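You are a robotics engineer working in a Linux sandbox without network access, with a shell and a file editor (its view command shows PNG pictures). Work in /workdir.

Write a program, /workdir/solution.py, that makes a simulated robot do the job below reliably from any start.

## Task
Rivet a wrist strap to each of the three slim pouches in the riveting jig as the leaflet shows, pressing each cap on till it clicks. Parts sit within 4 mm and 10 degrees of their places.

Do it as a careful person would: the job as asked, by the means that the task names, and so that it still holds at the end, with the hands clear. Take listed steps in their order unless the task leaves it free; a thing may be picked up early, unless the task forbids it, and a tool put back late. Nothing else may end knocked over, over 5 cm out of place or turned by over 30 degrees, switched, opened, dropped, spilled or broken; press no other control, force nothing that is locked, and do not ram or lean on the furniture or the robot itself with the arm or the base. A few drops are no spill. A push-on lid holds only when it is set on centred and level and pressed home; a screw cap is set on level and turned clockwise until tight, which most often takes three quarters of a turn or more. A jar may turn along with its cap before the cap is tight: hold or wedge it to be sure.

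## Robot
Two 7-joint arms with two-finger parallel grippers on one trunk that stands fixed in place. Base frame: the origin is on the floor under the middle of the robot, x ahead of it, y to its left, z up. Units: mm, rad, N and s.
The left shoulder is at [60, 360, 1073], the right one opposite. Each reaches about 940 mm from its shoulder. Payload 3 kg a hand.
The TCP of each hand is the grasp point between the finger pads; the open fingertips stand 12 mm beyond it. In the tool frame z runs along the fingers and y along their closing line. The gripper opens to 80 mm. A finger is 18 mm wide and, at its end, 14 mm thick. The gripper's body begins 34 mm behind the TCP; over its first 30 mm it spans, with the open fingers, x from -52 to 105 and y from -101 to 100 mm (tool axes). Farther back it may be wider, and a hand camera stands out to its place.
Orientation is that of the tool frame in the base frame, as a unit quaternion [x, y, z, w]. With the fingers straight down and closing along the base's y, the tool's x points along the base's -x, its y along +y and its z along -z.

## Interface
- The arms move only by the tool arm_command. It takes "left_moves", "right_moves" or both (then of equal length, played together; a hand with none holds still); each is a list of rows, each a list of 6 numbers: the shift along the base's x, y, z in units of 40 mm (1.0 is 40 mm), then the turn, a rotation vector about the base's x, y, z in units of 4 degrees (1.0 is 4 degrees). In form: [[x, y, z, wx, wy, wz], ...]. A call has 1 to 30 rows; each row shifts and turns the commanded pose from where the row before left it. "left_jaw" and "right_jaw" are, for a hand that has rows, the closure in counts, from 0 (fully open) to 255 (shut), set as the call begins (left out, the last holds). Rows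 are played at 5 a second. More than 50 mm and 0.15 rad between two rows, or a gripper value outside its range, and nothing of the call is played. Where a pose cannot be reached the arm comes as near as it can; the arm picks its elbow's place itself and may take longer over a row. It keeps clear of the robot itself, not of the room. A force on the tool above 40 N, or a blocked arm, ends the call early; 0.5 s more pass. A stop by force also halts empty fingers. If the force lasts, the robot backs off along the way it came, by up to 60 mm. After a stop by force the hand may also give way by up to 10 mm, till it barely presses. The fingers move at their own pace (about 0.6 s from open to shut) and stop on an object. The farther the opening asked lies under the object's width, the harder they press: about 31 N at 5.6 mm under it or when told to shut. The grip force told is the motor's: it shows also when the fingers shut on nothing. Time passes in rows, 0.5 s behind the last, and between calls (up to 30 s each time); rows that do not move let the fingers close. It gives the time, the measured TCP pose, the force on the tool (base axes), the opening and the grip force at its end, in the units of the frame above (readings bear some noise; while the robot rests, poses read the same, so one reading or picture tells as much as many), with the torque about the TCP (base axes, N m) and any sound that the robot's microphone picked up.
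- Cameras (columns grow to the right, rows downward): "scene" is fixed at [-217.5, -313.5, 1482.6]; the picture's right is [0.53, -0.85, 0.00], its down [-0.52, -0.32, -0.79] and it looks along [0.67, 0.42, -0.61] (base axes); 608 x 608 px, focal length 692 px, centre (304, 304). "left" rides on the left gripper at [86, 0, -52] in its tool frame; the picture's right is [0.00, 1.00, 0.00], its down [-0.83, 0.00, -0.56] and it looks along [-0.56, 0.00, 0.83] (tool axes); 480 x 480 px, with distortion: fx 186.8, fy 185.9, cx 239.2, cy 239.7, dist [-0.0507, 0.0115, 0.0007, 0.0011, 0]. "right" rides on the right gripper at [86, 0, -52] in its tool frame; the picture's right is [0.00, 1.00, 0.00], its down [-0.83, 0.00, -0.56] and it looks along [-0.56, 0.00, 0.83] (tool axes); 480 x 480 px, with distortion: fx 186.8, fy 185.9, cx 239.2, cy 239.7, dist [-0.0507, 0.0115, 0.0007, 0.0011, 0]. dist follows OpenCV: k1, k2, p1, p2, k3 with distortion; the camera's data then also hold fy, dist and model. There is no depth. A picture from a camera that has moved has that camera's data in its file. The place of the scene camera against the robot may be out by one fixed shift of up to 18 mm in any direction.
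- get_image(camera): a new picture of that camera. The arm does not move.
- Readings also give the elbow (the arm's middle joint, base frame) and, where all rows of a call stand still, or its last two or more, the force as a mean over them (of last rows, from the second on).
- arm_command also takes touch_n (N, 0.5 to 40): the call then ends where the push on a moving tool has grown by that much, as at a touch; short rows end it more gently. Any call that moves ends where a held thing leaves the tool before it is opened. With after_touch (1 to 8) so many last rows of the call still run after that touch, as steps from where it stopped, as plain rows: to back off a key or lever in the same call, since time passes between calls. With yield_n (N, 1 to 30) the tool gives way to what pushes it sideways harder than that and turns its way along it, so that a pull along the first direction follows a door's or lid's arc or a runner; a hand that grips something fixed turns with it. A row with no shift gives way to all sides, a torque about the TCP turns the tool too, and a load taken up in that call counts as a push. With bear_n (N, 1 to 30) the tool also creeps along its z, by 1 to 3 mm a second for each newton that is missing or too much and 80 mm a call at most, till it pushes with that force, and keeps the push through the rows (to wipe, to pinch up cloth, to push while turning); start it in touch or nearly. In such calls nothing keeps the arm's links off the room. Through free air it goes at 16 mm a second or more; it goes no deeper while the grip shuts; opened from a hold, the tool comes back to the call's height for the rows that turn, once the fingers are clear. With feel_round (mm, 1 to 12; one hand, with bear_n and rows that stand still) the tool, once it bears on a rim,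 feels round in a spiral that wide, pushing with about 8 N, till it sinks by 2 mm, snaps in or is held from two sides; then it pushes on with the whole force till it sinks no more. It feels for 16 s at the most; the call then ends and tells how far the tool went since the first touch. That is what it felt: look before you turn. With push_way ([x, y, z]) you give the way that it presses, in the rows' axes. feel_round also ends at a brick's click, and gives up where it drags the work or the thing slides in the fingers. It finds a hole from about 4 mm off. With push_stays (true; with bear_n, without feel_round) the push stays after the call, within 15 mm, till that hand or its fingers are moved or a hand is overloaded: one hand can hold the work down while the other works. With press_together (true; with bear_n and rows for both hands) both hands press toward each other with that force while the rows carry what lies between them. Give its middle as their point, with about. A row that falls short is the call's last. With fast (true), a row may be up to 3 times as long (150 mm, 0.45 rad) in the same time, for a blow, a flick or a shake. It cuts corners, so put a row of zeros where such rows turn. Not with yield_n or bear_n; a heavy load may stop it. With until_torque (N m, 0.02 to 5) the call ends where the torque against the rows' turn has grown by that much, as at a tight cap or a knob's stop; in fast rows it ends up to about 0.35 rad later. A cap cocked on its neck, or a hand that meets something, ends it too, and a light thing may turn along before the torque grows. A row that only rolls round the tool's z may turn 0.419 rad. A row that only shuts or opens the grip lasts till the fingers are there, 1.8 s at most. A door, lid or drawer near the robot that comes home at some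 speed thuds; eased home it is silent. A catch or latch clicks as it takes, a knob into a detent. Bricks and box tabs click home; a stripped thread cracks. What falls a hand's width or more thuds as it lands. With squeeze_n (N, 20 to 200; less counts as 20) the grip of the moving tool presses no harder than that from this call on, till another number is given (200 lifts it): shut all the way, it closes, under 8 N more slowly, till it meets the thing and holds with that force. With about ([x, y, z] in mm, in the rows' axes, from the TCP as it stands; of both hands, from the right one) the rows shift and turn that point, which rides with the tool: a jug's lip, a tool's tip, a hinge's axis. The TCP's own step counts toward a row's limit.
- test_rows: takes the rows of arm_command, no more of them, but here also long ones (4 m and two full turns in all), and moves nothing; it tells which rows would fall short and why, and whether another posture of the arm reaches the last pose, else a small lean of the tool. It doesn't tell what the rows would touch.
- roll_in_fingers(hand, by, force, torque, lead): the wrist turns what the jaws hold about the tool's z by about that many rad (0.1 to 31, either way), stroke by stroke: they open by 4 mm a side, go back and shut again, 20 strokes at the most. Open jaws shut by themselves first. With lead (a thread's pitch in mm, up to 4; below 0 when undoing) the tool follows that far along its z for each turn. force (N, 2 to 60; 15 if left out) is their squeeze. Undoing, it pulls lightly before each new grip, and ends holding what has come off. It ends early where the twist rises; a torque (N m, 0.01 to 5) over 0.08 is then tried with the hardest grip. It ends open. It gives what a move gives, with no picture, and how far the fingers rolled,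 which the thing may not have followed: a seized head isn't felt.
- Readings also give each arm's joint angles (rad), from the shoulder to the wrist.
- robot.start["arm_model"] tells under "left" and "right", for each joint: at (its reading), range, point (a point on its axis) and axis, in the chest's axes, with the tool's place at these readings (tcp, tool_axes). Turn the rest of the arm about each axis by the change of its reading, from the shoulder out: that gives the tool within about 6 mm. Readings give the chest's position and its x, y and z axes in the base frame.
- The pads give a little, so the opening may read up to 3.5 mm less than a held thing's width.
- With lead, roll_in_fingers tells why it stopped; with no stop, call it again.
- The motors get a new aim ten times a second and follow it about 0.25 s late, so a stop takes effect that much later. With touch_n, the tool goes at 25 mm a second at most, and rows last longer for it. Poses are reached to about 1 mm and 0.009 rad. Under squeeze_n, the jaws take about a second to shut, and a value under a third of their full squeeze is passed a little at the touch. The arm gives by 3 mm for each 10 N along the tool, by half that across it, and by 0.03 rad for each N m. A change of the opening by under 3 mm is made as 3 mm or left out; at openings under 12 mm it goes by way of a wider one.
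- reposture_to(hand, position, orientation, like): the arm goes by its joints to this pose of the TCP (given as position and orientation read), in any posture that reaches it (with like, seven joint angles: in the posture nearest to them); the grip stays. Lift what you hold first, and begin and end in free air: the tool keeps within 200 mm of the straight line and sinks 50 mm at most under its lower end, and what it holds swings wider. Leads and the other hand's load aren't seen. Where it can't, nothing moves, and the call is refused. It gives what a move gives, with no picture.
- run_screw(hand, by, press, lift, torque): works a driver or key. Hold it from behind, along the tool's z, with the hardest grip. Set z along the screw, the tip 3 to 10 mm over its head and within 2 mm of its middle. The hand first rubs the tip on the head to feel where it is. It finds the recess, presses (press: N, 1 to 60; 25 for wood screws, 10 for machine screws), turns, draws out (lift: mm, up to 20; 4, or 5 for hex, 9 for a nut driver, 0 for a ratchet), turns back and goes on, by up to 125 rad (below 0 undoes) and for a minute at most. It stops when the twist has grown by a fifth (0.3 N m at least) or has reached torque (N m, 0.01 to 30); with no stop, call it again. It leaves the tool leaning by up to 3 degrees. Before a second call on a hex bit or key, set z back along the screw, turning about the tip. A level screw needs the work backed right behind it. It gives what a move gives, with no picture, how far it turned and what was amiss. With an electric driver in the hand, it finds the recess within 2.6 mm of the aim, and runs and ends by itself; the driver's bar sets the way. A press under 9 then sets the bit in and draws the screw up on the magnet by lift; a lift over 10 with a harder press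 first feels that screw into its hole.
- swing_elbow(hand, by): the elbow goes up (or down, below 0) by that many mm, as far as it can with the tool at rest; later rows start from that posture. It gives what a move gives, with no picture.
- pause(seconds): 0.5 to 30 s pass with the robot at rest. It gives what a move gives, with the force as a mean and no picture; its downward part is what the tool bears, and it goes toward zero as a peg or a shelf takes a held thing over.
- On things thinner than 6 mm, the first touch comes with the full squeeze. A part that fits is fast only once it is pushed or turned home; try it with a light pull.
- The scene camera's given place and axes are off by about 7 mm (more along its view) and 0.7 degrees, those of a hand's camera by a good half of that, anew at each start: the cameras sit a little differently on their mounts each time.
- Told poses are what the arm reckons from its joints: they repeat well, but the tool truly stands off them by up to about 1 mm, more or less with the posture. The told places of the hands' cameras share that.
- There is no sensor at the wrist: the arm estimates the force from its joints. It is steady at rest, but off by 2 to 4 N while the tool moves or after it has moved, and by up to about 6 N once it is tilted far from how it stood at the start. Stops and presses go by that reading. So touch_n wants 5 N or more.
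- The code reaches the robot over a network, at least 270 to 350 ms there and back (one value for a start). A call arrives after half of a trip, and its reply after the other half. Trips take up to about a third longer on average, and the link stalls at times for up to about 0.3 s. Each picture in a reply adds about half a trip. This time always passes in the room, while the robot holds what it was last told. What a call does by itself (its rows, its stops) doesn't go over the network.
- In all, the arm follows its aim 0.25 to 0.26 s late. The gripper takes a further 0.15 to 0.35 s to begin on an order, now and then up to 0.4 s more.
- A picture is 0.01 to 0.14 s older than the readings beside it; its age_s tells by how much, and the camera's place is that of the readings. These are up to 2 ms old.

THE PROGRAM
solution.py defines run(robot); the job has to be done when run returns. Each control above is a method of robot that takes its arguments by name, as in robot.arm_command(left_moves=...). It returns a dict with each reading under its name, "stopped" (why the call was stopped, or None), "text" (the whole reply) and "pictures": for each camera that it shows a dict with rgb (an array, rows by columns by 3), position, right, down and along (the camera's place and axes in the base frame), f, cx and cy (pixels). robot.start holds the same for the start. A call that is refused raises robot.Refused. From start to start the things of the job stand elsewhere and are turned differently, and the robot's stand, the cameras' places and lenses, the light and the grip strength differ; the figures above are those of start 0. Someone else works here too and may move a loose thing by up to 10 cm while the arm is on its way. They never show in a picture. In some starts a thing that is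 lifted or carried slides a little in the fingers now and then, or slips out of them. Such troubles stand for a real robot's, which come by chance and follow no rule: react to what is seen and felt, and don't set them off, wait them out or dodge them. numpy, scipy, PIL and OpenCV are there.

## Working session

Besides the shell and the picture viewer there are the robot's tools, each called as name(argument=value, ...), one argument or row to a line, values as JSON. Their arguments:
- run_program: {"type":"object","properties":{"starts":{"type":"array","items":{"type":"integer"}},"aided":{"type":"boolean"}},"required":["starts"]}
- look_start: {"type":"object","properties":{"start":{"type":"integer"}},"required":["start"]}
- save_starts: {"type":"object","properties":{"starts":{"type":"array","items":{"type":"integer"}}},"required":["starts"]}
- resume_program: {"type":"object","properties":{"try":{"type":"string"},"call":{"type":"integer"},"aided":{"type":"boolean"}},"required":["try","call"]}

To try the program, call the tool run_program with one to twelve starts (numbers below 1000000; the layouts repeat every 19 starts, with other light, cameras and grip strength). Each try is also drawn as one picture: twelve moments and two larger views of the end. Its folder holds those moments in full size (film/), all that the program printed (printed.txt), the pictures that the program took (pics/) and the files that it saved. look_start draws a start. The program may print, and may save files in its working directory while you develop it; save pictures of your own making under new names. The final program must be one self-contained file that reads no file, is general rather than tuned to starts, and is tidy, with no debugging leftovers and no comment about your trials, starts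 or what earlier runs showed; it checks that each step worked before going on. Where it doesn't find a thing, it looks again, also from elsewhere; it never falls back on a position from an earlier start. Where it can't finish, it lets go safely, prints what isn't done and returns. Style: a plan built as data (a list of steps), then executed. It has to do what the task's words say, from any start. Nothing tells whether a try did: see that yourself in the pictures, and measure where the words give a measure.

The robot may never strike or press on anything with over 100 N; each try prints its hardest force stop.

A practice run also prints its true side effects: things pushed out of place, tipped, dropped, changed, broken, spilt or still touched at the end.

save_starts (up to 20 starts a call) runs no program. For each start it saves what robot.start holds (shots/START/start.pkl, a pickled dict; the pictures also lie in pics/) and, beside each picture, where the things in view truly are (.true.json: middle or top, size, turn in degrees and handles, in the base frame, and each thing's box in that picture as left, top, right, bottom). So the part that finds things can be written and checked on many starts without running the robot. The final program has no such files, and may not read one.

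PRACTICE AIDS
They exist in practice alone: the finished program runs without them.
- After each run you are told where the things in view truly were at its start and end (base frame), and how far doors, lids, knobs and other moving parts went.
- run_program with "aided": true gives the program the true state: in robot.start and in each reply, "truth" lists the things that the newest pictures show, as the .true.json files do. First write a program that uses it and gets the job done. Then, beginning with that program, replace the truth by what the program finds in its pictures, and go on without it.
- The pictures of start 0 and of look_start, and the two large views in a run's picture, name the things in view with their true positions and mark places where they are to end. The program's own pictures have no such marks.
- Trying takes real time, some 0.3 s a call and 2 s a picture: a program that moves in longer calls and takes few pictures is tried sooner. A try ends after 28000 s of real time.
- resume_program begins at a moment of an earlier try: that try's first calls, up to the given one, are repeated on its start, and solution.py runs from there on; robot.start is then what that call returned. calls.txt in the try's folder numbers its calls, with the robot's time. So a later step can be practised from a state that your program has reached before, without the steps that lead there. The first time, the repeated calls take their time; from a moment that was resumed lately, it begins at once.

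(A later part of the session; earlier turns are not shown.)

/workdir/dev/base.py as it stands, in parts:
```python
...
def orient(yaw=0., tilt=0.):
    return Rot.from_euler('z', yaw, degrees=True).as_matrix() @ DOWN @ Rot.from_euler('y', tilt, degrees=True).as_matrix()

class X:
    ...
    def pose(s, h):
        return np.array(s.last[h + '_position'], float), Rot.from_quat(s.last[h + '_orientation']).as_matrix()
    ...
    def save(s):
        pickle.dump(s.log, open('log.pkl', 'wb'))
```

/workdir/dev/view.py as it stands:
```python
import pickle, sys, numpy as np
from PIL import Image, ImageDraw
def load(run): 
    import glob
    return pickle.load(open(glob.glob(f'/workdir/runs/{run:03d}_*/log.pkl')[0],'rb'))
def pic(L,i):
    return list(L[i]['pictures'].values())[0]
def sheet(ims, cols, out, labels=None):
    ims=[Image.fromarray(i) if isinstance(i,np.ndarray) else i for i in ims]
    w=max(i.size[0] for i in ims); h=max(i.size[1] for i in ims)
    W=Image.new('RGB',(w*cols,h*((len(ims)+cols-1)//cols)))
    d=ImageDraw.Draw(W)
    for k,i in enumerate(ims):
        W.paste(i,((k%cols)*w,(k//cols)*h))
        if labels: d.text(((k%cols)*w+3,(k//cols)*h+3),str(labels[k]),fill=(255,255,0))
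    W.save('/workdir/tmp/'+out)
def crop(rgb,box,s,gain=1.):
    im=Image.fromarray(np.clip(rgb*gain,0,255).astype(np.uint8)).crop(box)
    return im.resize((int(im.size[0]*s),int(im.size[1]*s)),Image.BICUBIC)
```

```bash
cd /workdir/dev; cat > geo.py <<'E'
import numpy as np, cv2
from scipy.spatial.transform import Rotation as Rot
np.set_printoptions(precision=3,suppress=True,linewidth=200)
class Cam:
    def __init__(s,p,R=None,t=None):
        s.p=p; s.rgb=p['rgb']
        if R is None:
            R=np.stack([p['right'],p['down'],p['along']],1); u,_,v=np.linalg.svd(R); R=u@v; t=np.array(p['position'],float)
        s.R=R; s.t=t
        s.K=np.array([[p['f'],0,p['cx']],[0,p.get('fy',p['f']),p['cy']],[0,0,1.]]); s.d=np.array(p.get('dist',np.zeros(5)),float)
    def moved(s,v):
        return Cam(s.p,s.R@Rot.from_rotvec(v[3:6]).as_matrix(), s.t+s.R@v[:3])
    def proj(s,P):
        Q=(np.asarray(P,float)-s.t)@s.R
        x=Q[...,0]/Q[...,2]; y=Q[...,1]/Q[...,2]; r=x*x+y*y; k1,k2,p1,p2,k3=s.d
        g=1+r*(k1+r*(k2+r*k3))
        return np.stack([s.K[0,0]*(x*g+2*p1*x*y+p2*(r+2*x*x))+s.K[0,2], s.K[1,1]*(y*g+p1*(r+2*y*y)+2*p2*x*y)+s.K[1,2]],-1)
    def ray(s,uv):
        uv=np.asarray(uv,float)
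        n=cv2.undistortPointsIter(uv.reshape(-1,1,2),s.K,s.d,None,None,(3,30,1e-9)).reshape(uv.shape)
        return np.concatenate([n,np.ones(n.shape[:-1]+(1,))],-1)@s.R.T
    def plane(s,uv,z):
        d=s.ray(uv); return s.t+d*((z-s.t[2])/d[...,2])[...,None]
    def ortho(s,x0,x1,y0,y1,z,k,img=None):
        # rows: x descending, cols: y descending (as the robot sees it)
        xs=x1-(np.arange(int((x1-x0)*k))+.5)/k; ys=y1-(np.arange(int((y1-y0)*k))+.5)/k
        X,Y=np.meshgrid(xs,ys,indexing='ij'); P=np.stack([X,Y,np.full_like(X,z)],-1)
        uv=s.proj(P).astype(np.float32)
        Q=(P-s.t)@s.R; bad=(Q[...,2]<5)|(np.hypot(Q[...,0],Q[...,1])>2.2*Q[...,2]); uv[bad]=-10
        return cv2.remap(s.rgb if img is None else img,uv[...,0],uv[...,1],cv2.INTER_CUBIC), uv
def tool(e,h):
    return Rot.from_quat(e[h+'_orientation']).as_matrix(), np.array(e[h+'_position'],float)
E
cat > t2.py <<'E'
from view import *
from geo import *
from scipy.optimize import least_squares
import pickle
L=load(4)
ids=[2,4,6,8,10,12,14,16,18,20,22,24,26,31,33,35]
cams0=[Cam(pic(L,i)) for i in ids]
box=(362,568,118,412); k=2.0
def hp(im):
    g=im.astype(np.float32); g=g[...,0]-0.8*g[...,1]+0.3*g.mean(2)
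    return cv2.GaussianBlur(g,(0,0),1.2)-cv2.GaussianBlur(g,(0,0),6)
def match(cams,rad):
    O=[c.ortho(*box,750,k) for c in cams]
    H=[hp(o[0]) for o in O]
    ok=[(o[1][...,0]>3)&(o[1][...,0]<476)&(o[1][...,1]>3)&(o[1][...,1]<295) for o in O]
    ref=1
    obs=[]; pts=[]
    w=22
    for r in range(40,H[0].shape[0]-30,25):
      for c in range(30,H[0].shape[1]-30,25):
        X=box[1]-(r+.5)/k; Y=box[3]-(c+.5)/k
        if X>530: continue
        if any(abs(Y-y)<30 and X<445 for y in (173,265,357)): continue
        refs=[j for j in (3,1,2,0) if ok[j][r-w:r+w+1,c-w:c+w+1].all()]
        if not refs: continue
        T=H[refs[0]][r-w:r+w+1,c-w:c+w+1]; o=[]
        for j in range(len(cams)):
            r0,c0=r-w-rad,c-w-rad
            if r0<0 or c0<0 or r+w+rad+1>H[j].shape[0] or c+w+rad+1>H[j].shape[1] or not ok[j][r-w:r+w+1,c-w:c+w+1].all(): continue
            S=cv2.matchTemplate(H[j][r0:r+w+rad+1,c0:c+w+rad+1],T,cv2.TM_CCOEFF_NORMED)
            a,b=np.unravel_index(S.argmax(),S.shape)
            if S.max()<0.7 or a in(0,2*rad) or b in (0,2*rad): continue
            da=.5*(S[a-1,b]-S[a+1,b])/(S[a-1,b]-2*S[a,b]+S[a+1,b]); db=.5*(S[a,b-1]-S[a,b+1])/(S[a,b-1]-2*S[a,b]+S[a,b+1])
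            o.append((j,cams[j].proj([X-(a+da-rad)/k,Y-(b+db-rad)/k,750])))
        if len(o)>=3:
            for j,uv in o: obs.append((j,len(pts),*uv))
            pts.append((X,Y))
    return np.array(obs),len(pts)
def resid(cams,obs,n,z=750):
    J=obs[:,0].astype(int); I=obs[:,1].astype(int); P=np.zeros((len(obs),3))
    for j,c in enumerate(cams):
        if (J==j).any(): P[J==j]=c.plane(obs[J==j,2:],z)
    M=np.stack([np.bincount(I,P[:,a],n) for a in range(2)],1)/np.bincount(I,None,n)[:,None]
    return (P[:,:2]-M[I])
Rn=Rot.from_euler('zxy',[90,0,-34.2],degrees=True).as_matrix()
camsT=[Cam(pic(L,i),tool(L[i],'left')[0]@Rn,tool(L[i],'left')[1]+tool(L[i],'left')[0]@[86,0,-52]) for i in ids]
for name,base in (('told cam',cams0),('told tcp',camsT)):
    v=np.zeros(6)
    for rad in (24,8,5):
        obs,n=match([c.moved(v) for c in base],rad)
        v=least_squares(lambda v:resid([c.moved(v) for c in base],obs,n).ravel(),v,loss='soft_l1',f_scale=.3,x_scale=[1,1,1,.01,.01,.01]).x
        r=resid([c.moved(v) for c in base],obs,n)
        print(name,len(obs),n,v[:3],np.degrees(v[3:]),np.median(np.abs(r)))
    for j in range(len(ids)): print('   ',ids[j],(obs[:,0]==j).sum(),r[obs[:,0]==j].mean(0),r[obs[:,0]==j].std(0))
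    if name=='told cam': v0=v; keep=(obs,n)
obs,n=keep
base=[c.moved(v0) for c in cams0]
f=lambda u:np.r_[resid([c.moved(u[6*j:6*j+6]) for j,c in enumerate(base)],obs,n).ravel()/.1,u/np.tile([.5,.5,.5,.002,.002,.002],len(ids))]
u=least_squares(f,np.zeros(6*len(ids)),loss='soft_l1',x_scale=np.tile([1,1,1,.01,.01,.01],len(ids))).x
cams=[c.moved(u[6*j:6*j+6]) for j,c in enumerate(base)]
print(np.median(np.abs(resid(cams,obs,n))))
for j in range(len(ids)): print(ids[j],base[j].R@u[6*j:6*j+3],np.degrees(base[j].R@u[6*j+3:6*j+6]))
pickle.dump((v0,ids,[(c.R,c.t) for c in cams]),open('cal4.pkl','wb'))
E
python3 t2.py
```

```text
told cam 9 1 [-2.937 -2.475 15.074] [ 1.991  0.97  -0.513] 0.7913746722812789
told cam 81 23 [ 0.091 -2.525  6.054] [ 0.38  -0.689 -0.022] 0.17498086961597892Traceback (most recent call last):
  File "/workdir/dev/t2.py", line 51, in <module>
    v=least_squares(lambda v:resid([c.moved(v) for c in base],obs,n).ravel(),v,loss='soft_l1',f_scale=.3,x_scale=[1,1,1,.01,.01,.01]).x
      ~~~~~~~~~~~~~^^^^^^^^^^^^^^^^^^^^^^^^^^^^^^^^^^^^^^^^^^^^^^^^^^^^^^^^^^^^^^^^^^^^^^^^^^^^^^^^^^^^^^^^^^^^^^^^^^^^^^^^^^^^^^^^^^
    return func(*args, **kwargs)
    vector_fun = VectorFunction(
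        fun_wrapped,
    ...<6 lines>...
        workers=workers
    )
    self._update_fun()
    ~~~~~~~~~~~~~~~~^^
    self.f = self.fun_wrapped(xp_copy(self.x))
             ~~~~~~~~~~~~~~~~^^^^^^^^^^^^^^^^^
    return np.atleast_1d(self.fun(x))
                         ~~~~~~~~^^^
    return self.f(x, *self.args, **self.kwargs)
           ~~~~~~^^^^^^^^^^^^^^^^^^^^^^^^^^^^^^
  File "/workdir/dev/t2.py", line 51, in <lambda>
    v=least_squares(lambda v:resid([c.moved(v) for c in base],obs,n).ravel(),v,loss='soft_l1',f_scale=.3,x_scale=[1,1,1,.01,.01,.01]).x
                             ~~~~~^^^^^^^^^^^^^^^^^^^^^^^^^^^^^^^^^^
  File "/workdir/dev/t2.py", line 40, in resid
    J=obs[:,0].astype(int); I=obs[:,1].astype(int); P=np.zeros((len(obs),3))
      ~~~^^^^^
IndexError: too many indices for array: array is 1-dimensional, but 2 were indexed
```

```bash
cd /workdir/dev; python3 -c "
from view import *
from geo import *
L=load(4)
ids=[2,4,8,10,14,22]
box=(350,580,105,425)
sheet([np.clip(Cam(pic(L,i)).moved(np.array([0,-2.5,5,0,0,0])).ortho(*box,750,2)[0]*1.7,0,255).astype(np.uint8) for i in ids],3,'a.png',ids)
"
```

```text
(no output)
```

View /workdir/tmp/a.png

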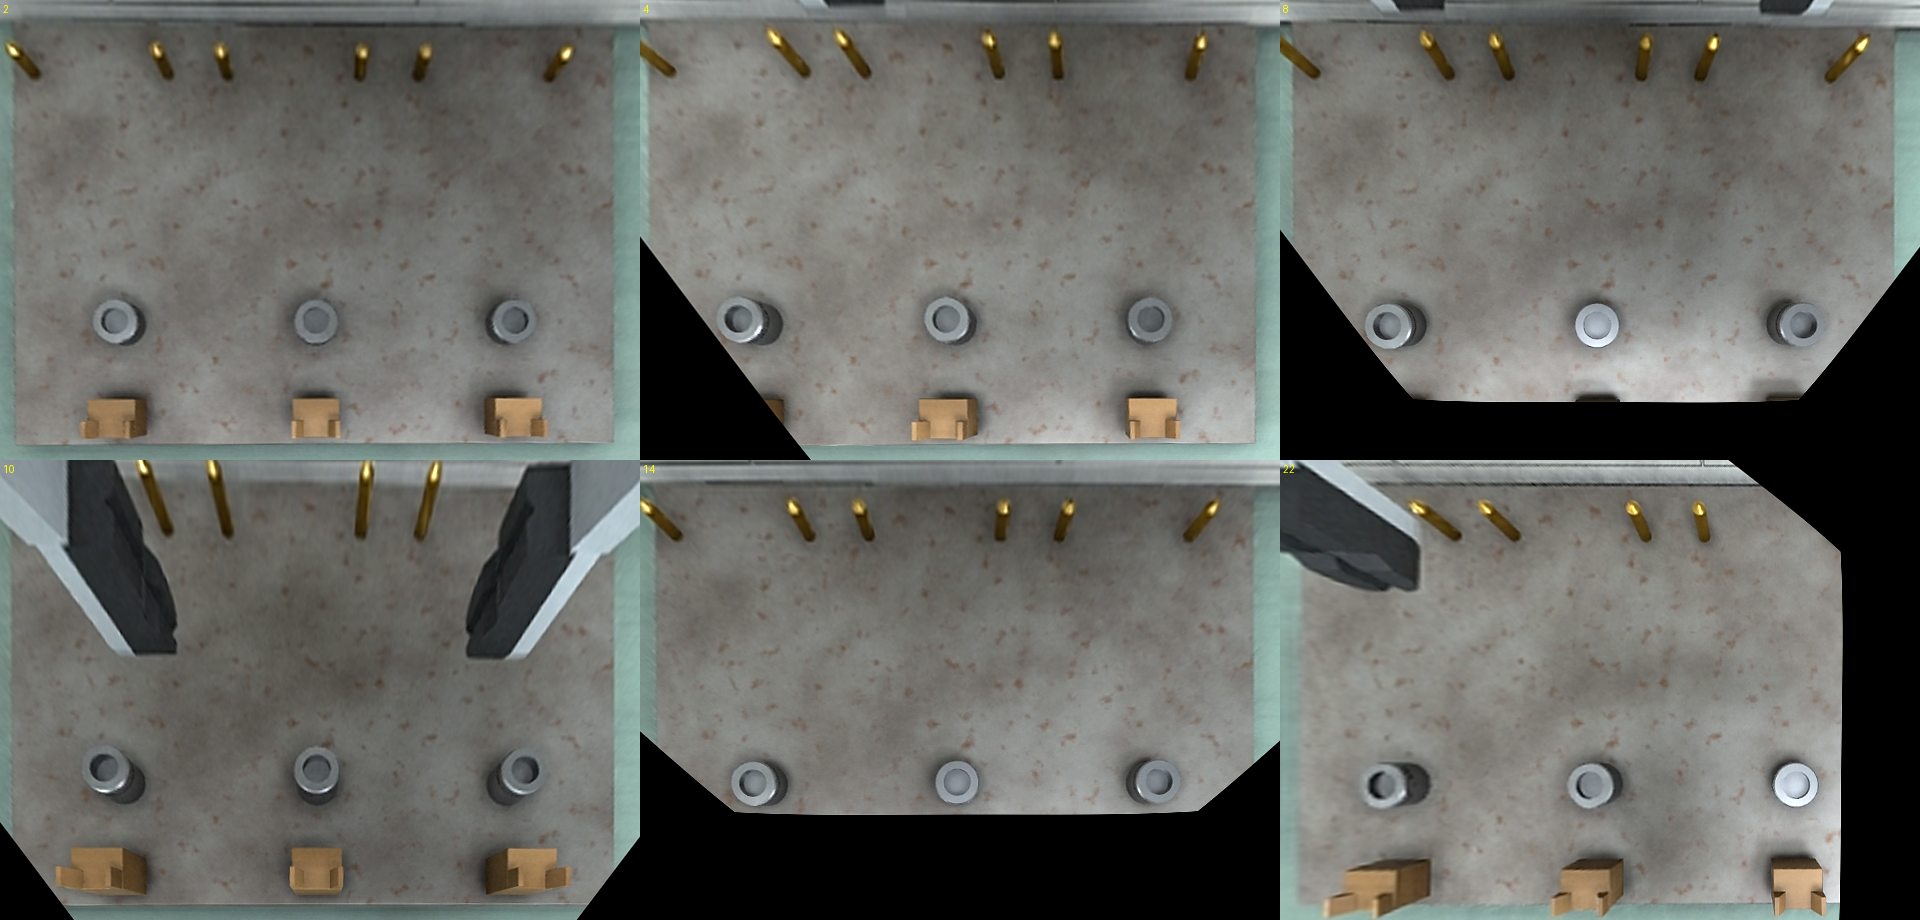

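```bash
cd /workdir/dev; sed -i 's/g=g\[...,0\]-0.8\*g\[...,1\]+0.3\*g.mean(2)/g=g[...,0]-1.0*g[...,2]-0.3*g[...,1]/; s/S.max()<0.7/S.max()<0.5/; s/v=np.zeros(6)$/v=np.array([0,-2.5,5,0,0,0.])/; s/for rad in (24,8,5)/for rad in (16,8,5,5)/; s/w=22/w=26/' t2.py; python3 t2.py
```

```text
told cam 1931 170 [ 0.543 -1.177  6.549] [ 0.138 -0.537 -0.137] 0.11687539184023876
told cam 1925 170 [ 0.527 -1.168  6.553] [ 0.141 -0.529 -0.139] 0.11055686883020144
told cam 2020 182 [ 0.529 -1.18   6.553] [ 0.137 -0.529 -0.14 ] 0.1091735667578888
told cam 2020 182 [ 0.529 -1.179  6.554] [ 0.137 -0.53  -0.139] 0.10862983456237885
    2 181 [-0.135 -0.108] [0.099 0.115]
    4 181 [0.189 0.156] [0.078 0.108]
    6 174 [-0.172 -0.012] [0.085 0.101]
    8 169 [-0.038  0.01 ] [0.05  0.059]
    10 55 [-0.147 -0.035] [0.104 0.086]
    12 161 [-0.092 -0.019] [0.049 0.09 ]
    14 159 [ 0.286 -0.161] [0.067 0.083]
    16 157 [-0.067 -0.037] [0.075 0.083]
    18 154 [ 0.082 -0.028] [0.058 0.064]
    20 141 [-0.104  0.175] [0.146 0.137]
    22 121 [-0.168 -0.198] [0.105 0.132]
    24 144 [-0.103  0.003] [0.062 0.109]
    26 165 [0.179 0.149] [0.076 0.099]
    31 19 [0.334 0.204] [0.107 0.1  ]
    33 20 [0.365 0.143] [0.102 0.124]
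    35 19 [ 0.439 -0.022] [0.071 0.104]
told tcp 1938 170 [ 0.438 -1.029  6.372] [ 0.238 -0.501 -0.045] 0.1383633981301955
told tcp 1929 170 [ 0.44  -1.023  6.367] [ 0.24  -0.502 -0.044] 0.13492688624839388
told tcp 2025 182 [ 0.469 -1.046  6.358] [ 0.231 -0.514 -0.043] 0.13512290992591147
told tcp 2025 182 [ 0.47  -1.05   6.356] [ 0.229 -0.515 -0.042] 0.13517628965433914
    2 182 [-0.048  0.084] [0.111 0.143]
    4 181 [ 0.196 -0.011] [0.111 0.143]
    6 175 [-0.094 -0.445] [0.07  0.097]
    8 169 [-0.145  0.485] [0.107 0.086]
    10 55 [-0.104  0.153] [0.085 0.115]
    12 161 [-0.127 -0.137] [0.06  0.116]
    14 159 [ 0.405 -0.343] [0.143 0.09 ]
    16 157 [-0.047  0.163] [0.076 0.084]
    18 153 [0.002 0.064] [0.067 0.077]
    20 141 [ 0.124 -0.142] [0.055 0.163]
    22 121 [-0.486 -0.02 ] [0.087 0.177]
    24 146 [-0.045 -0.067] [0.084 0.165]
    26 166 [0.122 0.167] [0.093 0.19 ]
    31 19 [0.163 0.342] [0.106 0.07 ]
    33 20 [0.299 0.367] [0.072 0.104]
    35 20 [0.098 0.302] [0.072 0.072]
0.034053698835165847
2 [ 0.258 -0.021  0.132] [ 0.064  0.062 -0.022]
4 [-0.157 -0.026 -0.379] [ 0.035 -0.02  -0.029]
6 [ 0.059 -0.037  0.104] [0.037 0.007 0.018]
8 [ 0.027 -0.014 -0.008] [ 0.035  0.025 -0.022]
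10 [ 0.235  0.028 -0.058] [0.012 0.027 0.025]
12 [ 0.092 -0.032  0.024] [ 0.047  0.027 -0.027]
14 [-0.425 -0.066 -0.131] [ 0.088 -0.038  0.014]
16 [-0.022  0.017  0.029] [ 0.045 -0.001 -0.022]
18 [ 0.005 -0.16  -0.177] [ 0.088  0.025 -0.001]
20 [ 0.213  0.027 -0.395] [ 0.008  0.024 -0.021]
22 [ 0.362  0.42  -0.06 ] [-0.035  0.085  0.02 ]
24 [-0.008  0.154 -0.215] [-0.012 -0.003 -0.029]
26 [-0.384 -0.005 -0.231] [-0.028 -0.026 -0.051]
31 [-0.022 -0.184 -0.226] [-0.029  0.062  0.05 ]
33 [-0.123 -0.089 -0.33 ] [-0.045  0.009  0.043]
35 [-0.165  0.084 -0.25 ] [-0.025  0.042  0.012]
```

```bash
cd /workdir/dev; cat >> view.py <<'E'
def grid(rgb,box,s,gain=1.,step=5,marks=None,lines=None):
    im=crop(rgb,box,s,gain); d=ImageDraw.Draw(im)
    f=lambda u,v:((u+.5-box[0])*s,(v+.5-box[1])*s)
    if step:
        for u in range((box[0]//step+1)*step,box[2],step):
            x=f(u,0)[0]; d.line([(x,0),(x,6)],fill=(255,255,0))
            if u%(2*step)==0: d.text((x-8,8),str(u),fill=(255,255,0))
        for v in range((box[1]//step+1)*step,box[3],step):
            y=f(0,v)[1]; d.line([(0,y),(6,y)],fill=(255,255,0))
            if v%(2*step)==0: d.text((8,y-5),str(v),fill=(255,255,0))
    for m in (marks if marks is not None else []):
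        x,y=f(*m[:2]); d.ellipse([x-1,y-1,x+1,y+1],fill=(255,0,0) if len(m)<3 else m[2])
    for l in (lines or []):
        d.line([f(*p) for p in l],fill=(0,255,0))
    return im
E
python3 -c "
from view import *
L=load(4)
g=lambda i:pic(L,i)['rgb']
sheet([grid(g(31),(95,290,185,380),10,1.9),grid(g(31),(305,290,395,380),10,1.9),grid(g(37),(195,290,285,380),10,1.9),grid(g(41),(195,290,285,380),10,1.9)],2,'a.png')
"
```

```text
(no output)
```

View /workdir/tmp/a.png

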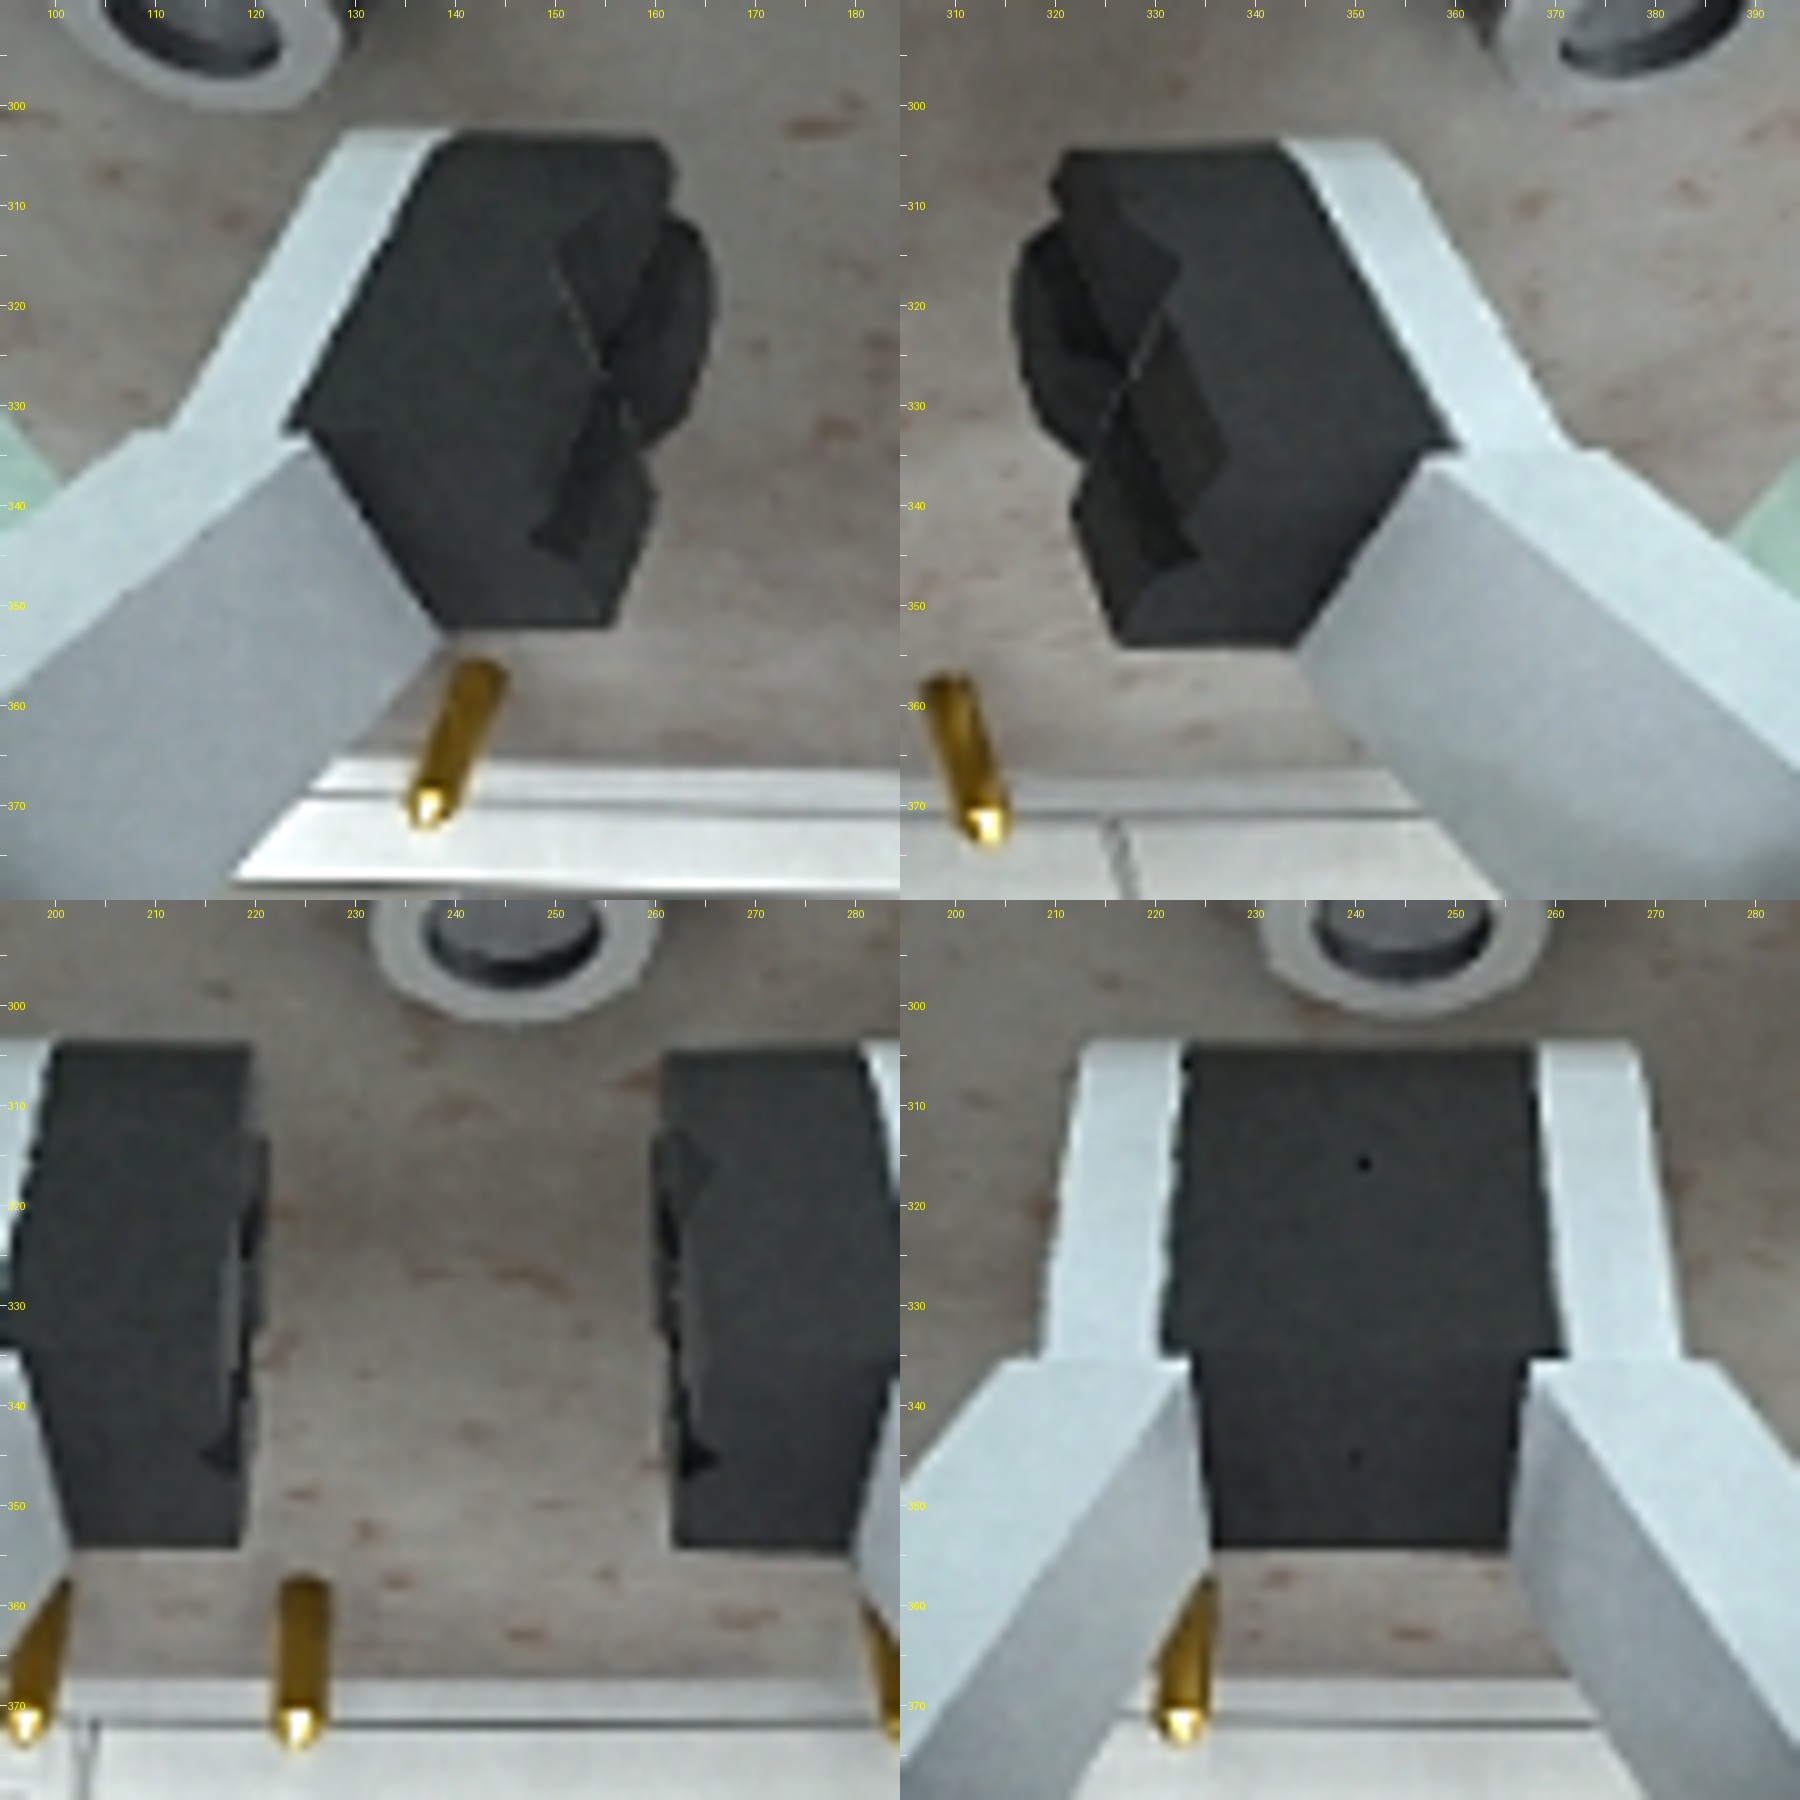

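```bash
cd /workdir; cat > dev/e3.py <<'E'
def run(robot):
    x = X(robot)
    rng = np.random.default_rng(0)
    try:
        for h, c0 in (('left', [420, 265, 800]), ('right', [420, 100, 800])):
            P, R = x.pose(h); R = orient(0)
            def to(p, n, still=0, **k):
                nonlocal P
                d = (np.array(p) - P) / n / 40
                L = robot.arm_command(**{h + '_moves': [[*map(float, d), 0, 0, 0]] * n + [[0.] * 6] * still}, **k)
                P = np.array(p, float); x.last = L
                m, Rm = x.pose(h)
                return np.r_[m - P, 1000 * Rot.from_matrix(Rm @ R.T).as_rotvec()]
            print(h, 'arrive', to(c0, 12, 2).round(2))
            for size, n, still in ((1.2,1,0),(2.5,1,0),(2.5,1,3),(4,1,0),(4,1,3),(8,1,0),(8,1,3),(8,4,2),(20,1,2)):
                E = []
                for k in range(5):
                    p = np.array(c0) + np.r_[rng.uniform(-5, 5, 2), 0]
                    to(p + [0, 0, size], 2)
                    E.append(to(p, n, still))
                E = np.array(E)
                print(h, size, n, still, 'mean', E.mean(0).round(2), 'std', E.std(0).round(2))
            to([420, 450 if h == 'left' else 0, 950], 10)
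    finally:
        x.save()
E
cat dev/base.py dev/e3.py > solution.py
```

```text
(no output)
```

run_program(
  starts=[0],
  aided=true,
)

```text
start 0: the program ran to its end; ended at 254 s after 184 calls; force stops 0; side effects: none; picture: runs/005_start0/film.png
truly, at the start (base frame, mm): rivet post middle [289.0, 116.0, 747.0], turned -100.0 degrees; slim pouch middle [453.0, 487.0, 751.0], turned -175.0 degrees; short strap tab middle [346.0, 9.0, 763.0], turned -176.0 degrees; rivet post middle [592.0, -124.0, 747.0], turned 124.0 degrees; slim pouch middle [522.0, 589.0, 751.0], turned 176.0 degrees; short strap tab middle [350.0, -41.0, 763.0], turned -176.0 degrees; rivet post middle [498.0, -48.0, 756.0], turned -77.0 degrees; slim pouch middle [391.0, 734.0, 751.0], turned 57.0 degrees; short strap tab middle [353.0, -91.0, 763.0], turned -176.0 degrees; rivet cap middle [465.0, 17.0, 763.0], turned -86.0 degrees; rivet cap middle [468.0, -33.0, 763.0], turned -86.0 degrees; rivet cap middle [471.0, -83.0, 763.0], turned -86.0 degrees; strap leaflet middle [634.0, 265.0, 888.0], turned -90.0 degrees; riveting jig middle [465.0, 265.0, 754.0], turned -90.0 degrees; rivet board middle [406.0, -37.0, 751.0], turned -86.0 degrees; short wrist strap middle [264.0, -97.0, 750.0]
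truly, at the end (base frame, mm): rivet post middle [289.0, 116.0, 747.0], turned -100.0 degrees; slim pouch middle [453.0, 487.0, 751.0], turned -175.0 degrees; short strap tab middle [346.0, 9.0, 763.0], turned -176.0 degrees; rivet post middle [592.0, -124.0, 747.0], turned 124.0 degrees; slim pouch middle [522.0, 589.0, 751.0], turned 176.0 degrees; short strap tab middle [350.0, -41.0, 763.0], turned -176.0 degrees; rivet post middle [498.0, -48.0, 756.0], turned -77.0 degrees; slim pouch middle [391.0, 734.0, 751.0], turned 57.0 degrees; short strap tab middle [353.0, -91.0, 763.0], turned -176.0 degrees; rivet cap middle [465.0, 17.0, 763.0], turned -86.0 degrees; rivet cap middle [468.0, -33.0, 763.0], turned -86.0 degrees; rivet cap middle [471.0, -83.0, 763.0], turned -86.0 degrees; rivet board middle [406.0, -37.0, 751.0], turned -86.0 degrees; short wrist strap middle [258.0, 3.0, 749.0]; short wrist strap middle [261.0, -47.0, 749.0]; short wrist strap middle [264.0, -97.0, 750.0]
left arrive [-0.6 -1.2  0.1  0.   0.   0. ]
left 1.2 1 0 mean [-0.18 -1.03  0.34  0.    0.    0.  ] std [0.27 0.24 0.05 0.   0.   0.  ]
left 2.5 1 0 mean [ 0.03 -1.01  0.4   0.    0.    0.  ] std [0.08 0.3  0.2  0.   0.   0.  ]
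left 2.5 1 3 mean [-0.03 -0.91 -0.54  0.    0.    0.  ] std [0.21 0.32 0.19 0.   0.   0.  ]
left 4 1 0 mean [-0.2  -1.02 -0.46  0.    0.    0.  ] std [0.25 0.33 0.26 0.   0.   0.  ]
left 4 1 3 mean [ 0.1  -0.95 -0.62  0.    0.    0.  ] std [0.14 0.16 0.12 0.   0.   0.  ]
left 8 1 0 mean [-0.08 -1.31 -0.62  0.    0.    0.  ] std [0.26 0.14 0.29 0.   0.   0.  ]
left 8 1 3 mean [-0.56 -1.   -0.74  0.    0.    0.  ] std [0.16 0.33 0.14 0.   0.   0.  ]
left 8 4 2 mean [-0.3  -1.06 -0.78  0.    0.    0.  ] std [0.17 0.15 0.26 0.   0.   0.  ]
left 20 1 2 mean [-0.68 -1.08 -0.84  0.    0.    1.2 ] std [0.16 0.27 0.15 0.   0.   0.98]
right arrive [-0.6  0.4 -1.   0.   0.   0. ]
right 1.2 1 0 mean [-0.78  0.13 -0.62  0.   -1.2   0.  ] std [0.1  0.11 0.19 0.   0.98 0.  ]
right 2.5 1 0 mean [-0.86  0.02 -0.72  0.    0.    0.  ] std [0.11 0.21 0.19 0.   0.   0.  ]
right 2.5 1 3 mean [-0.8   0.28 -1.4   0.    0.    0.  ] std [0.15 0.31 0.22 0.   0.   0.  ]
right 4 1 0 mean [-0.78  0.24 -1.84  0.    0.    0.  ] std [0.25 0.06 0.29 0.   0.   0.  ]
right 4 1 3 mean [-0.98  0.25 -1.72  0.    0.    0.  ] std [0.27 0.19 0.07 0.   0.   0.  ]
right 8 1 0 mean [-0.49  0.2  -1.68  0.    0.    0.  ] std [0.26 0.3  0.33 0.   0.   0.  ]
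right 8 1 3 mean [-0.76  0.35 -1.7   0.    0.    0.  ] std [0.32 0.12 0.23 0.   0.   0.  ]
right 8 4 2 mean [-0.77  0.52 -1.56  0.    0.    0.  ] std [0.22 0.27 0.12 0.   0.   0.  ]
right 20 1 2 mean [-0.93  0.39 -1.6   0.    0.    0.  ] std [0.13 0.28 0.25 0.   0.   0.  ]
```

```bash
cd /workdir/dev; cat > t3.py <<'E'
from view import *
from geo import *
from scipy.optimize import least_squares
L=load(4)
v0=np.r_[0.529,-1.179,6.554,np.radians([0.137,-0.53,-0.139])]
Rn=Rot.from_euler('zxy',[90.1,0,-34.2],degrees=True).as_matrix()
print(Rn)
c=Cam(pic(L,31),Rn,np.array([86.5,0.1,-52.4])).moved(v0)
print(c.t,Rot.from_matrix(c.R).as_euler('zxy',degrees=True))
pts={'1':[(139.5,302.3),(342.3,303.5),(222.6,303.7),(258.3,303.7)],
'2':[(122.7,332.7),(360.5,334.4),(220.4,335.2),(261.3,335.3)],
'3':[(125.2,332.8),(356.8,334.8),(223.4,335.3),(257.5,335.4)],
'4':[(138.8,352.3),(344.2,354.5),(225.7,354.4),(255.3,354.6)],
'6':[(128.8,302.2),(352.7,303.4),(212.6,303.5),(268.2,303.7)],
'7':[(111.3,332.3),(371.8,334.3),(208.6,335.2),(272.7,335.4)]}
for k,p in pts.items():
    f=lambda u:(c.proj([[u[0],u[3]-40-u[1],u[2]],[u[0],u[3]+40+u[1],u[2]],[u[0],u[3]-u[1],u[2]],[u[0],u[3]+u[1],u[2]]])-p).ravel()
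    r=least_squares(f,[9,8,0,0.]); print(k,r.x,r.fun)
E
python3 t3.py
```

```text
[[-0.001 -0.827 -0.562]
 [ 1.    -0.002 -0.   ]
 [-0.001 -0.562  0.827]]
[ 83.79    0.631 -46.317] [ 89.962   0.53  -34.063]
1 [9.692 8.409 9.198 0.369] [ 0.089  0.157  0.088 -0.161 -0.087 -0.075 -0.087  0.081]
2 [11.023  8.142 -6.861  0.582] [ 0.048  0.211  0.053 -0.04  -0.05  -0.159 -0.051 -0.009]
3 [11.094  6.777 -6.955  0.389] [ 0.142  0.322  0.143 -0.243 -0.142 -0.093 -0.142  0.019]
4 [-5.23   6.64  -7.114  0.521] [-0.186  0.232 -0.182 -0.476  0.169  0.116  0.17   0.131]
6 [10.588 12.947  8.524  0.285] [ 0.206  0.042  0.199 -0.179 -0.196  0.045 -0.194  0.09 ]
7 [11.235 12.73  -7.008  0.486] [ 0.049  0.333  0.057 -0.064 -0.053 -0.229 -0.056 -0.034]
```

```bash
cd /workdir/dev; cat > t4.py <<'E'
from view import *
from geo import *
from scipy.optimize import least_squares
L=load(4)
v0=np.r_[0.529,-1.179,6.554,np.radians([0.137,-0.53,-0.139])]
Rn=Rot.from_euler('zxy',[90.1,0,-34.2],degrees=True).as_matrix()
def edges(img,uv,n,reach,sign):
    s=np.arange(-reach-.5,reach+.51,.25)
    p=(uv[:,None]+s[None,:,None]*n[:,None]).astype(np.float32)
    pr=cv2.remap(img,p[...,0],p[...,1],cv2.INTER_CUBIC)
    d=(pr[:,4:]-pr[:,:-4])*sign
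    k=d[:,1:-1].argmax(1)+1; i=np.arange(len(k))
    a,b,c=d[i,k-1],d[i,k],d[i,k+1]
    off=s[2:-2][k]+.25*np.clip(.5*(a-c)/np.minimum(a-2*b+c,-1e-6),-1,1)
    return uv+off[:,None]*n,b
ids=[31,33,35,37,39]
# edges: (a, b, sign) for the +y finger ; normal = rot90 of tangent
E={'padmetal':((9.7,8.4,9.2),(11.0,8.1,-6.9),-1),'tip':((9.7,0.5,9.2),(9.7,7.5,9.2),-1),'backtop':((-5.2,0,-7.1),(-5.2,6.6,-7.1),1),'padtop':((11.1,6.8,-6.9),(-5.2,6.6,-7.1),-1),'outer':((10.6,12.9,8.5),(11.2,12.7,-7),1),
'metaltip':((10.2,9,8.9),(10.6,12.5,8.5),1)}
for name,(a,b,sg) in E.items():
    a=np.array(a);b=np.array(b); obs=[]
    for i in ids:
        c=Cam(pic(L,i),Rn,np.array([86.5,0.1,-52.4])).moved(v0); w=(L[i]['left_gripper_width'])/2
        g=cv2.GaussianBlur(c.rgb.astype(np.float32).mean(2),(0,0),.7)
        for side in (1,-1):
            f=lambda P:(P+[0,w,0])*[1,side,1]+[0,.45,0]
            P=f(a+np.linspace(.15,.85,12)[:,None]*(b-a)); uv=c.proj(P); t=uv[-1]-uv[0]; t/=np.linalg.norm(t); n=np.tile([-t[1]*side,t[0]*side],(12,1))
            q,st=edges(g,uv,n,2.5,sg)
            obs.append((c,w,side,q,st.mean()))
    def res(u):
        r=[]
        A=u[:3];B=u[3:6]
        for c,w,side,q,st in obs:
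            f=lambda P:(P+[0,w,0])*[1,side,1]+[0,u[6],0]
            N=np.cross(f(A)-c.t,f(B)-c.t); N/=np.linalg.norm(N); d=c.ray(q); r.append(187*(d@N)/np.linalg.norm(d,axis=1))
        return np.r_[np.concatenate(r),(u[:6]-np.r_[a,b])*.03,(u[6]-.45)*.1]
    r=least_squares(res,np.r_[a,b,.45],loss='soft_l1',f_scale=.2)
    print(name,r.x,'rms',r.fun.std().round(3),r.fun[:120].reshape(10,12).mean(1),[int(o[4]) for o in obs])
E
python3 t4.py
```

```text
padmetal [ 8.819  9.395  9.198  8.99   9.508 -6.911  0.422] rms 0.111 [ 0.045  0.04   0.08   0.012 -0.129 -0.02   0.01   0.016 -0.001 -0.054] [42, 41, 41, 41, 41, 39, 41, 40, 42, 43]
tip [12.681  4.512  6.773 10.026  7.974  8.82   3.882] rms 0.354 [-0.026  0.029  0.054 -0.048  0.035  0.01  -0.049  0.052 -0.431 -0.026] [13, 14, 12, 16, 11, 16, 13, 15, 10, 15]
backtop [-4.263  2.03  -7.543 -6.645  3.402 -6.504 -0.956] rms 0.076 [ 0.066  0.042 -0.029 -0.026 -0.046 -0.001  0.005 -0.11  -0.081  0.011] [29, 18, 28, 23, 17, 17, 21, 24, 27, 26]
padtop [11.108  7.969 -6.065 -5.191  8.047 -6.028  0.456] rms 0.077 [-0.059 -0.068  0.019 -0.049 -0.045  0.031  0.007  0.041  0.046  0.001] [29, 28, 27, 26, 27, 26, 29, 29, 27, 31]
outer [ 8.566 14.439  8.397  9.192 14.182 -7.101  0.472] rms 0.102 [ 0.091  0.093  0.026 -0.05  -0.012  0.039 -0.077  0.05  -0.01  -0.113] [21, 25, 23, 25, 26, 24, 28, 26, 29, 28]
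metaltip [ 9.77   8.197  9.133  8.924  8.809  9.764 -1.249] rms 0.105 [ 0.073  0.002  0.072  0.143 -0.117  0.045 -0.02  -0.102 -0.039 -0.124] [13, 16, 19, 17, 23, 19, 22, 14, 20, 14]
```

```bash
cd /workdir/dev; cat >> geo.py <<'E'
from PIL import Image, ImageDraw
def orthogrid(c,x0,x1,y0,y1,z,k,gain=1.6,step=5):
    o=np.clip(c.ortho(x0,x1,y0,y1,z,k)[0]*gain,0,255).astype(np.uint8); im=Image.fromarray(o); d=ImageDraw.Draw(im)
    for x in range(int(np.ceil(x0/step))*step,int(x1)+1,step):
        for y in range(int(np.ceil(y0/step))*step,int(y1)+1,step):
            u,v=(y1-y)*k-.5,(x1-x)*k-.5; d.ellipse([u-1,v-1,u+1,v+1],fill=(0,255,255) if x%10==0 and y%10==0 else (0,120,255))
        if x%10==0: d.text((2,(x1-x)*k-5),str(x),fill=(255,255,0))
    for y in range(int(np.ceil(y0/10))*10,int(y1)+1,10): d.text(((y1-y)*k-8,2),str(y),fill=(255,255,0))
    d.text((5,im.size[1]-12),f'z={z}',fill=(255,0,0))
    return im
VL0=np.r_[0.529,-1.179,6.554,np.radians([0.137,-0.53,-0.139])]
E
python3 -c "
from view import *
from geo import *
L=load(4); M=load(3)
c=lambda L,i:Cam(pic(L,i)).moved(VL0)
sheet([orthogrid(c(L,8),400,440,245,285,760,15),orthogrid(c(L,10),400,440,245,285,760,15),orthogrid(c(M,6),400,440,245,285,760,15),
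orthogrid(c(M,4),355,395,245,285,764,15),orthogrid(c(M,6),355,395,245,285,764,15),orthogrid(c(M,6),355,395,245,285,750,15),
orthogrid(c(L,8),520,600,225,305,750,7.5),orthogrid(c(L,8),520,600,225,305,765,7.5),orthogrid(c(L,24),520,600,225,305,765,7.5)],3,'a.png')
"
```

```text
(no output)
```

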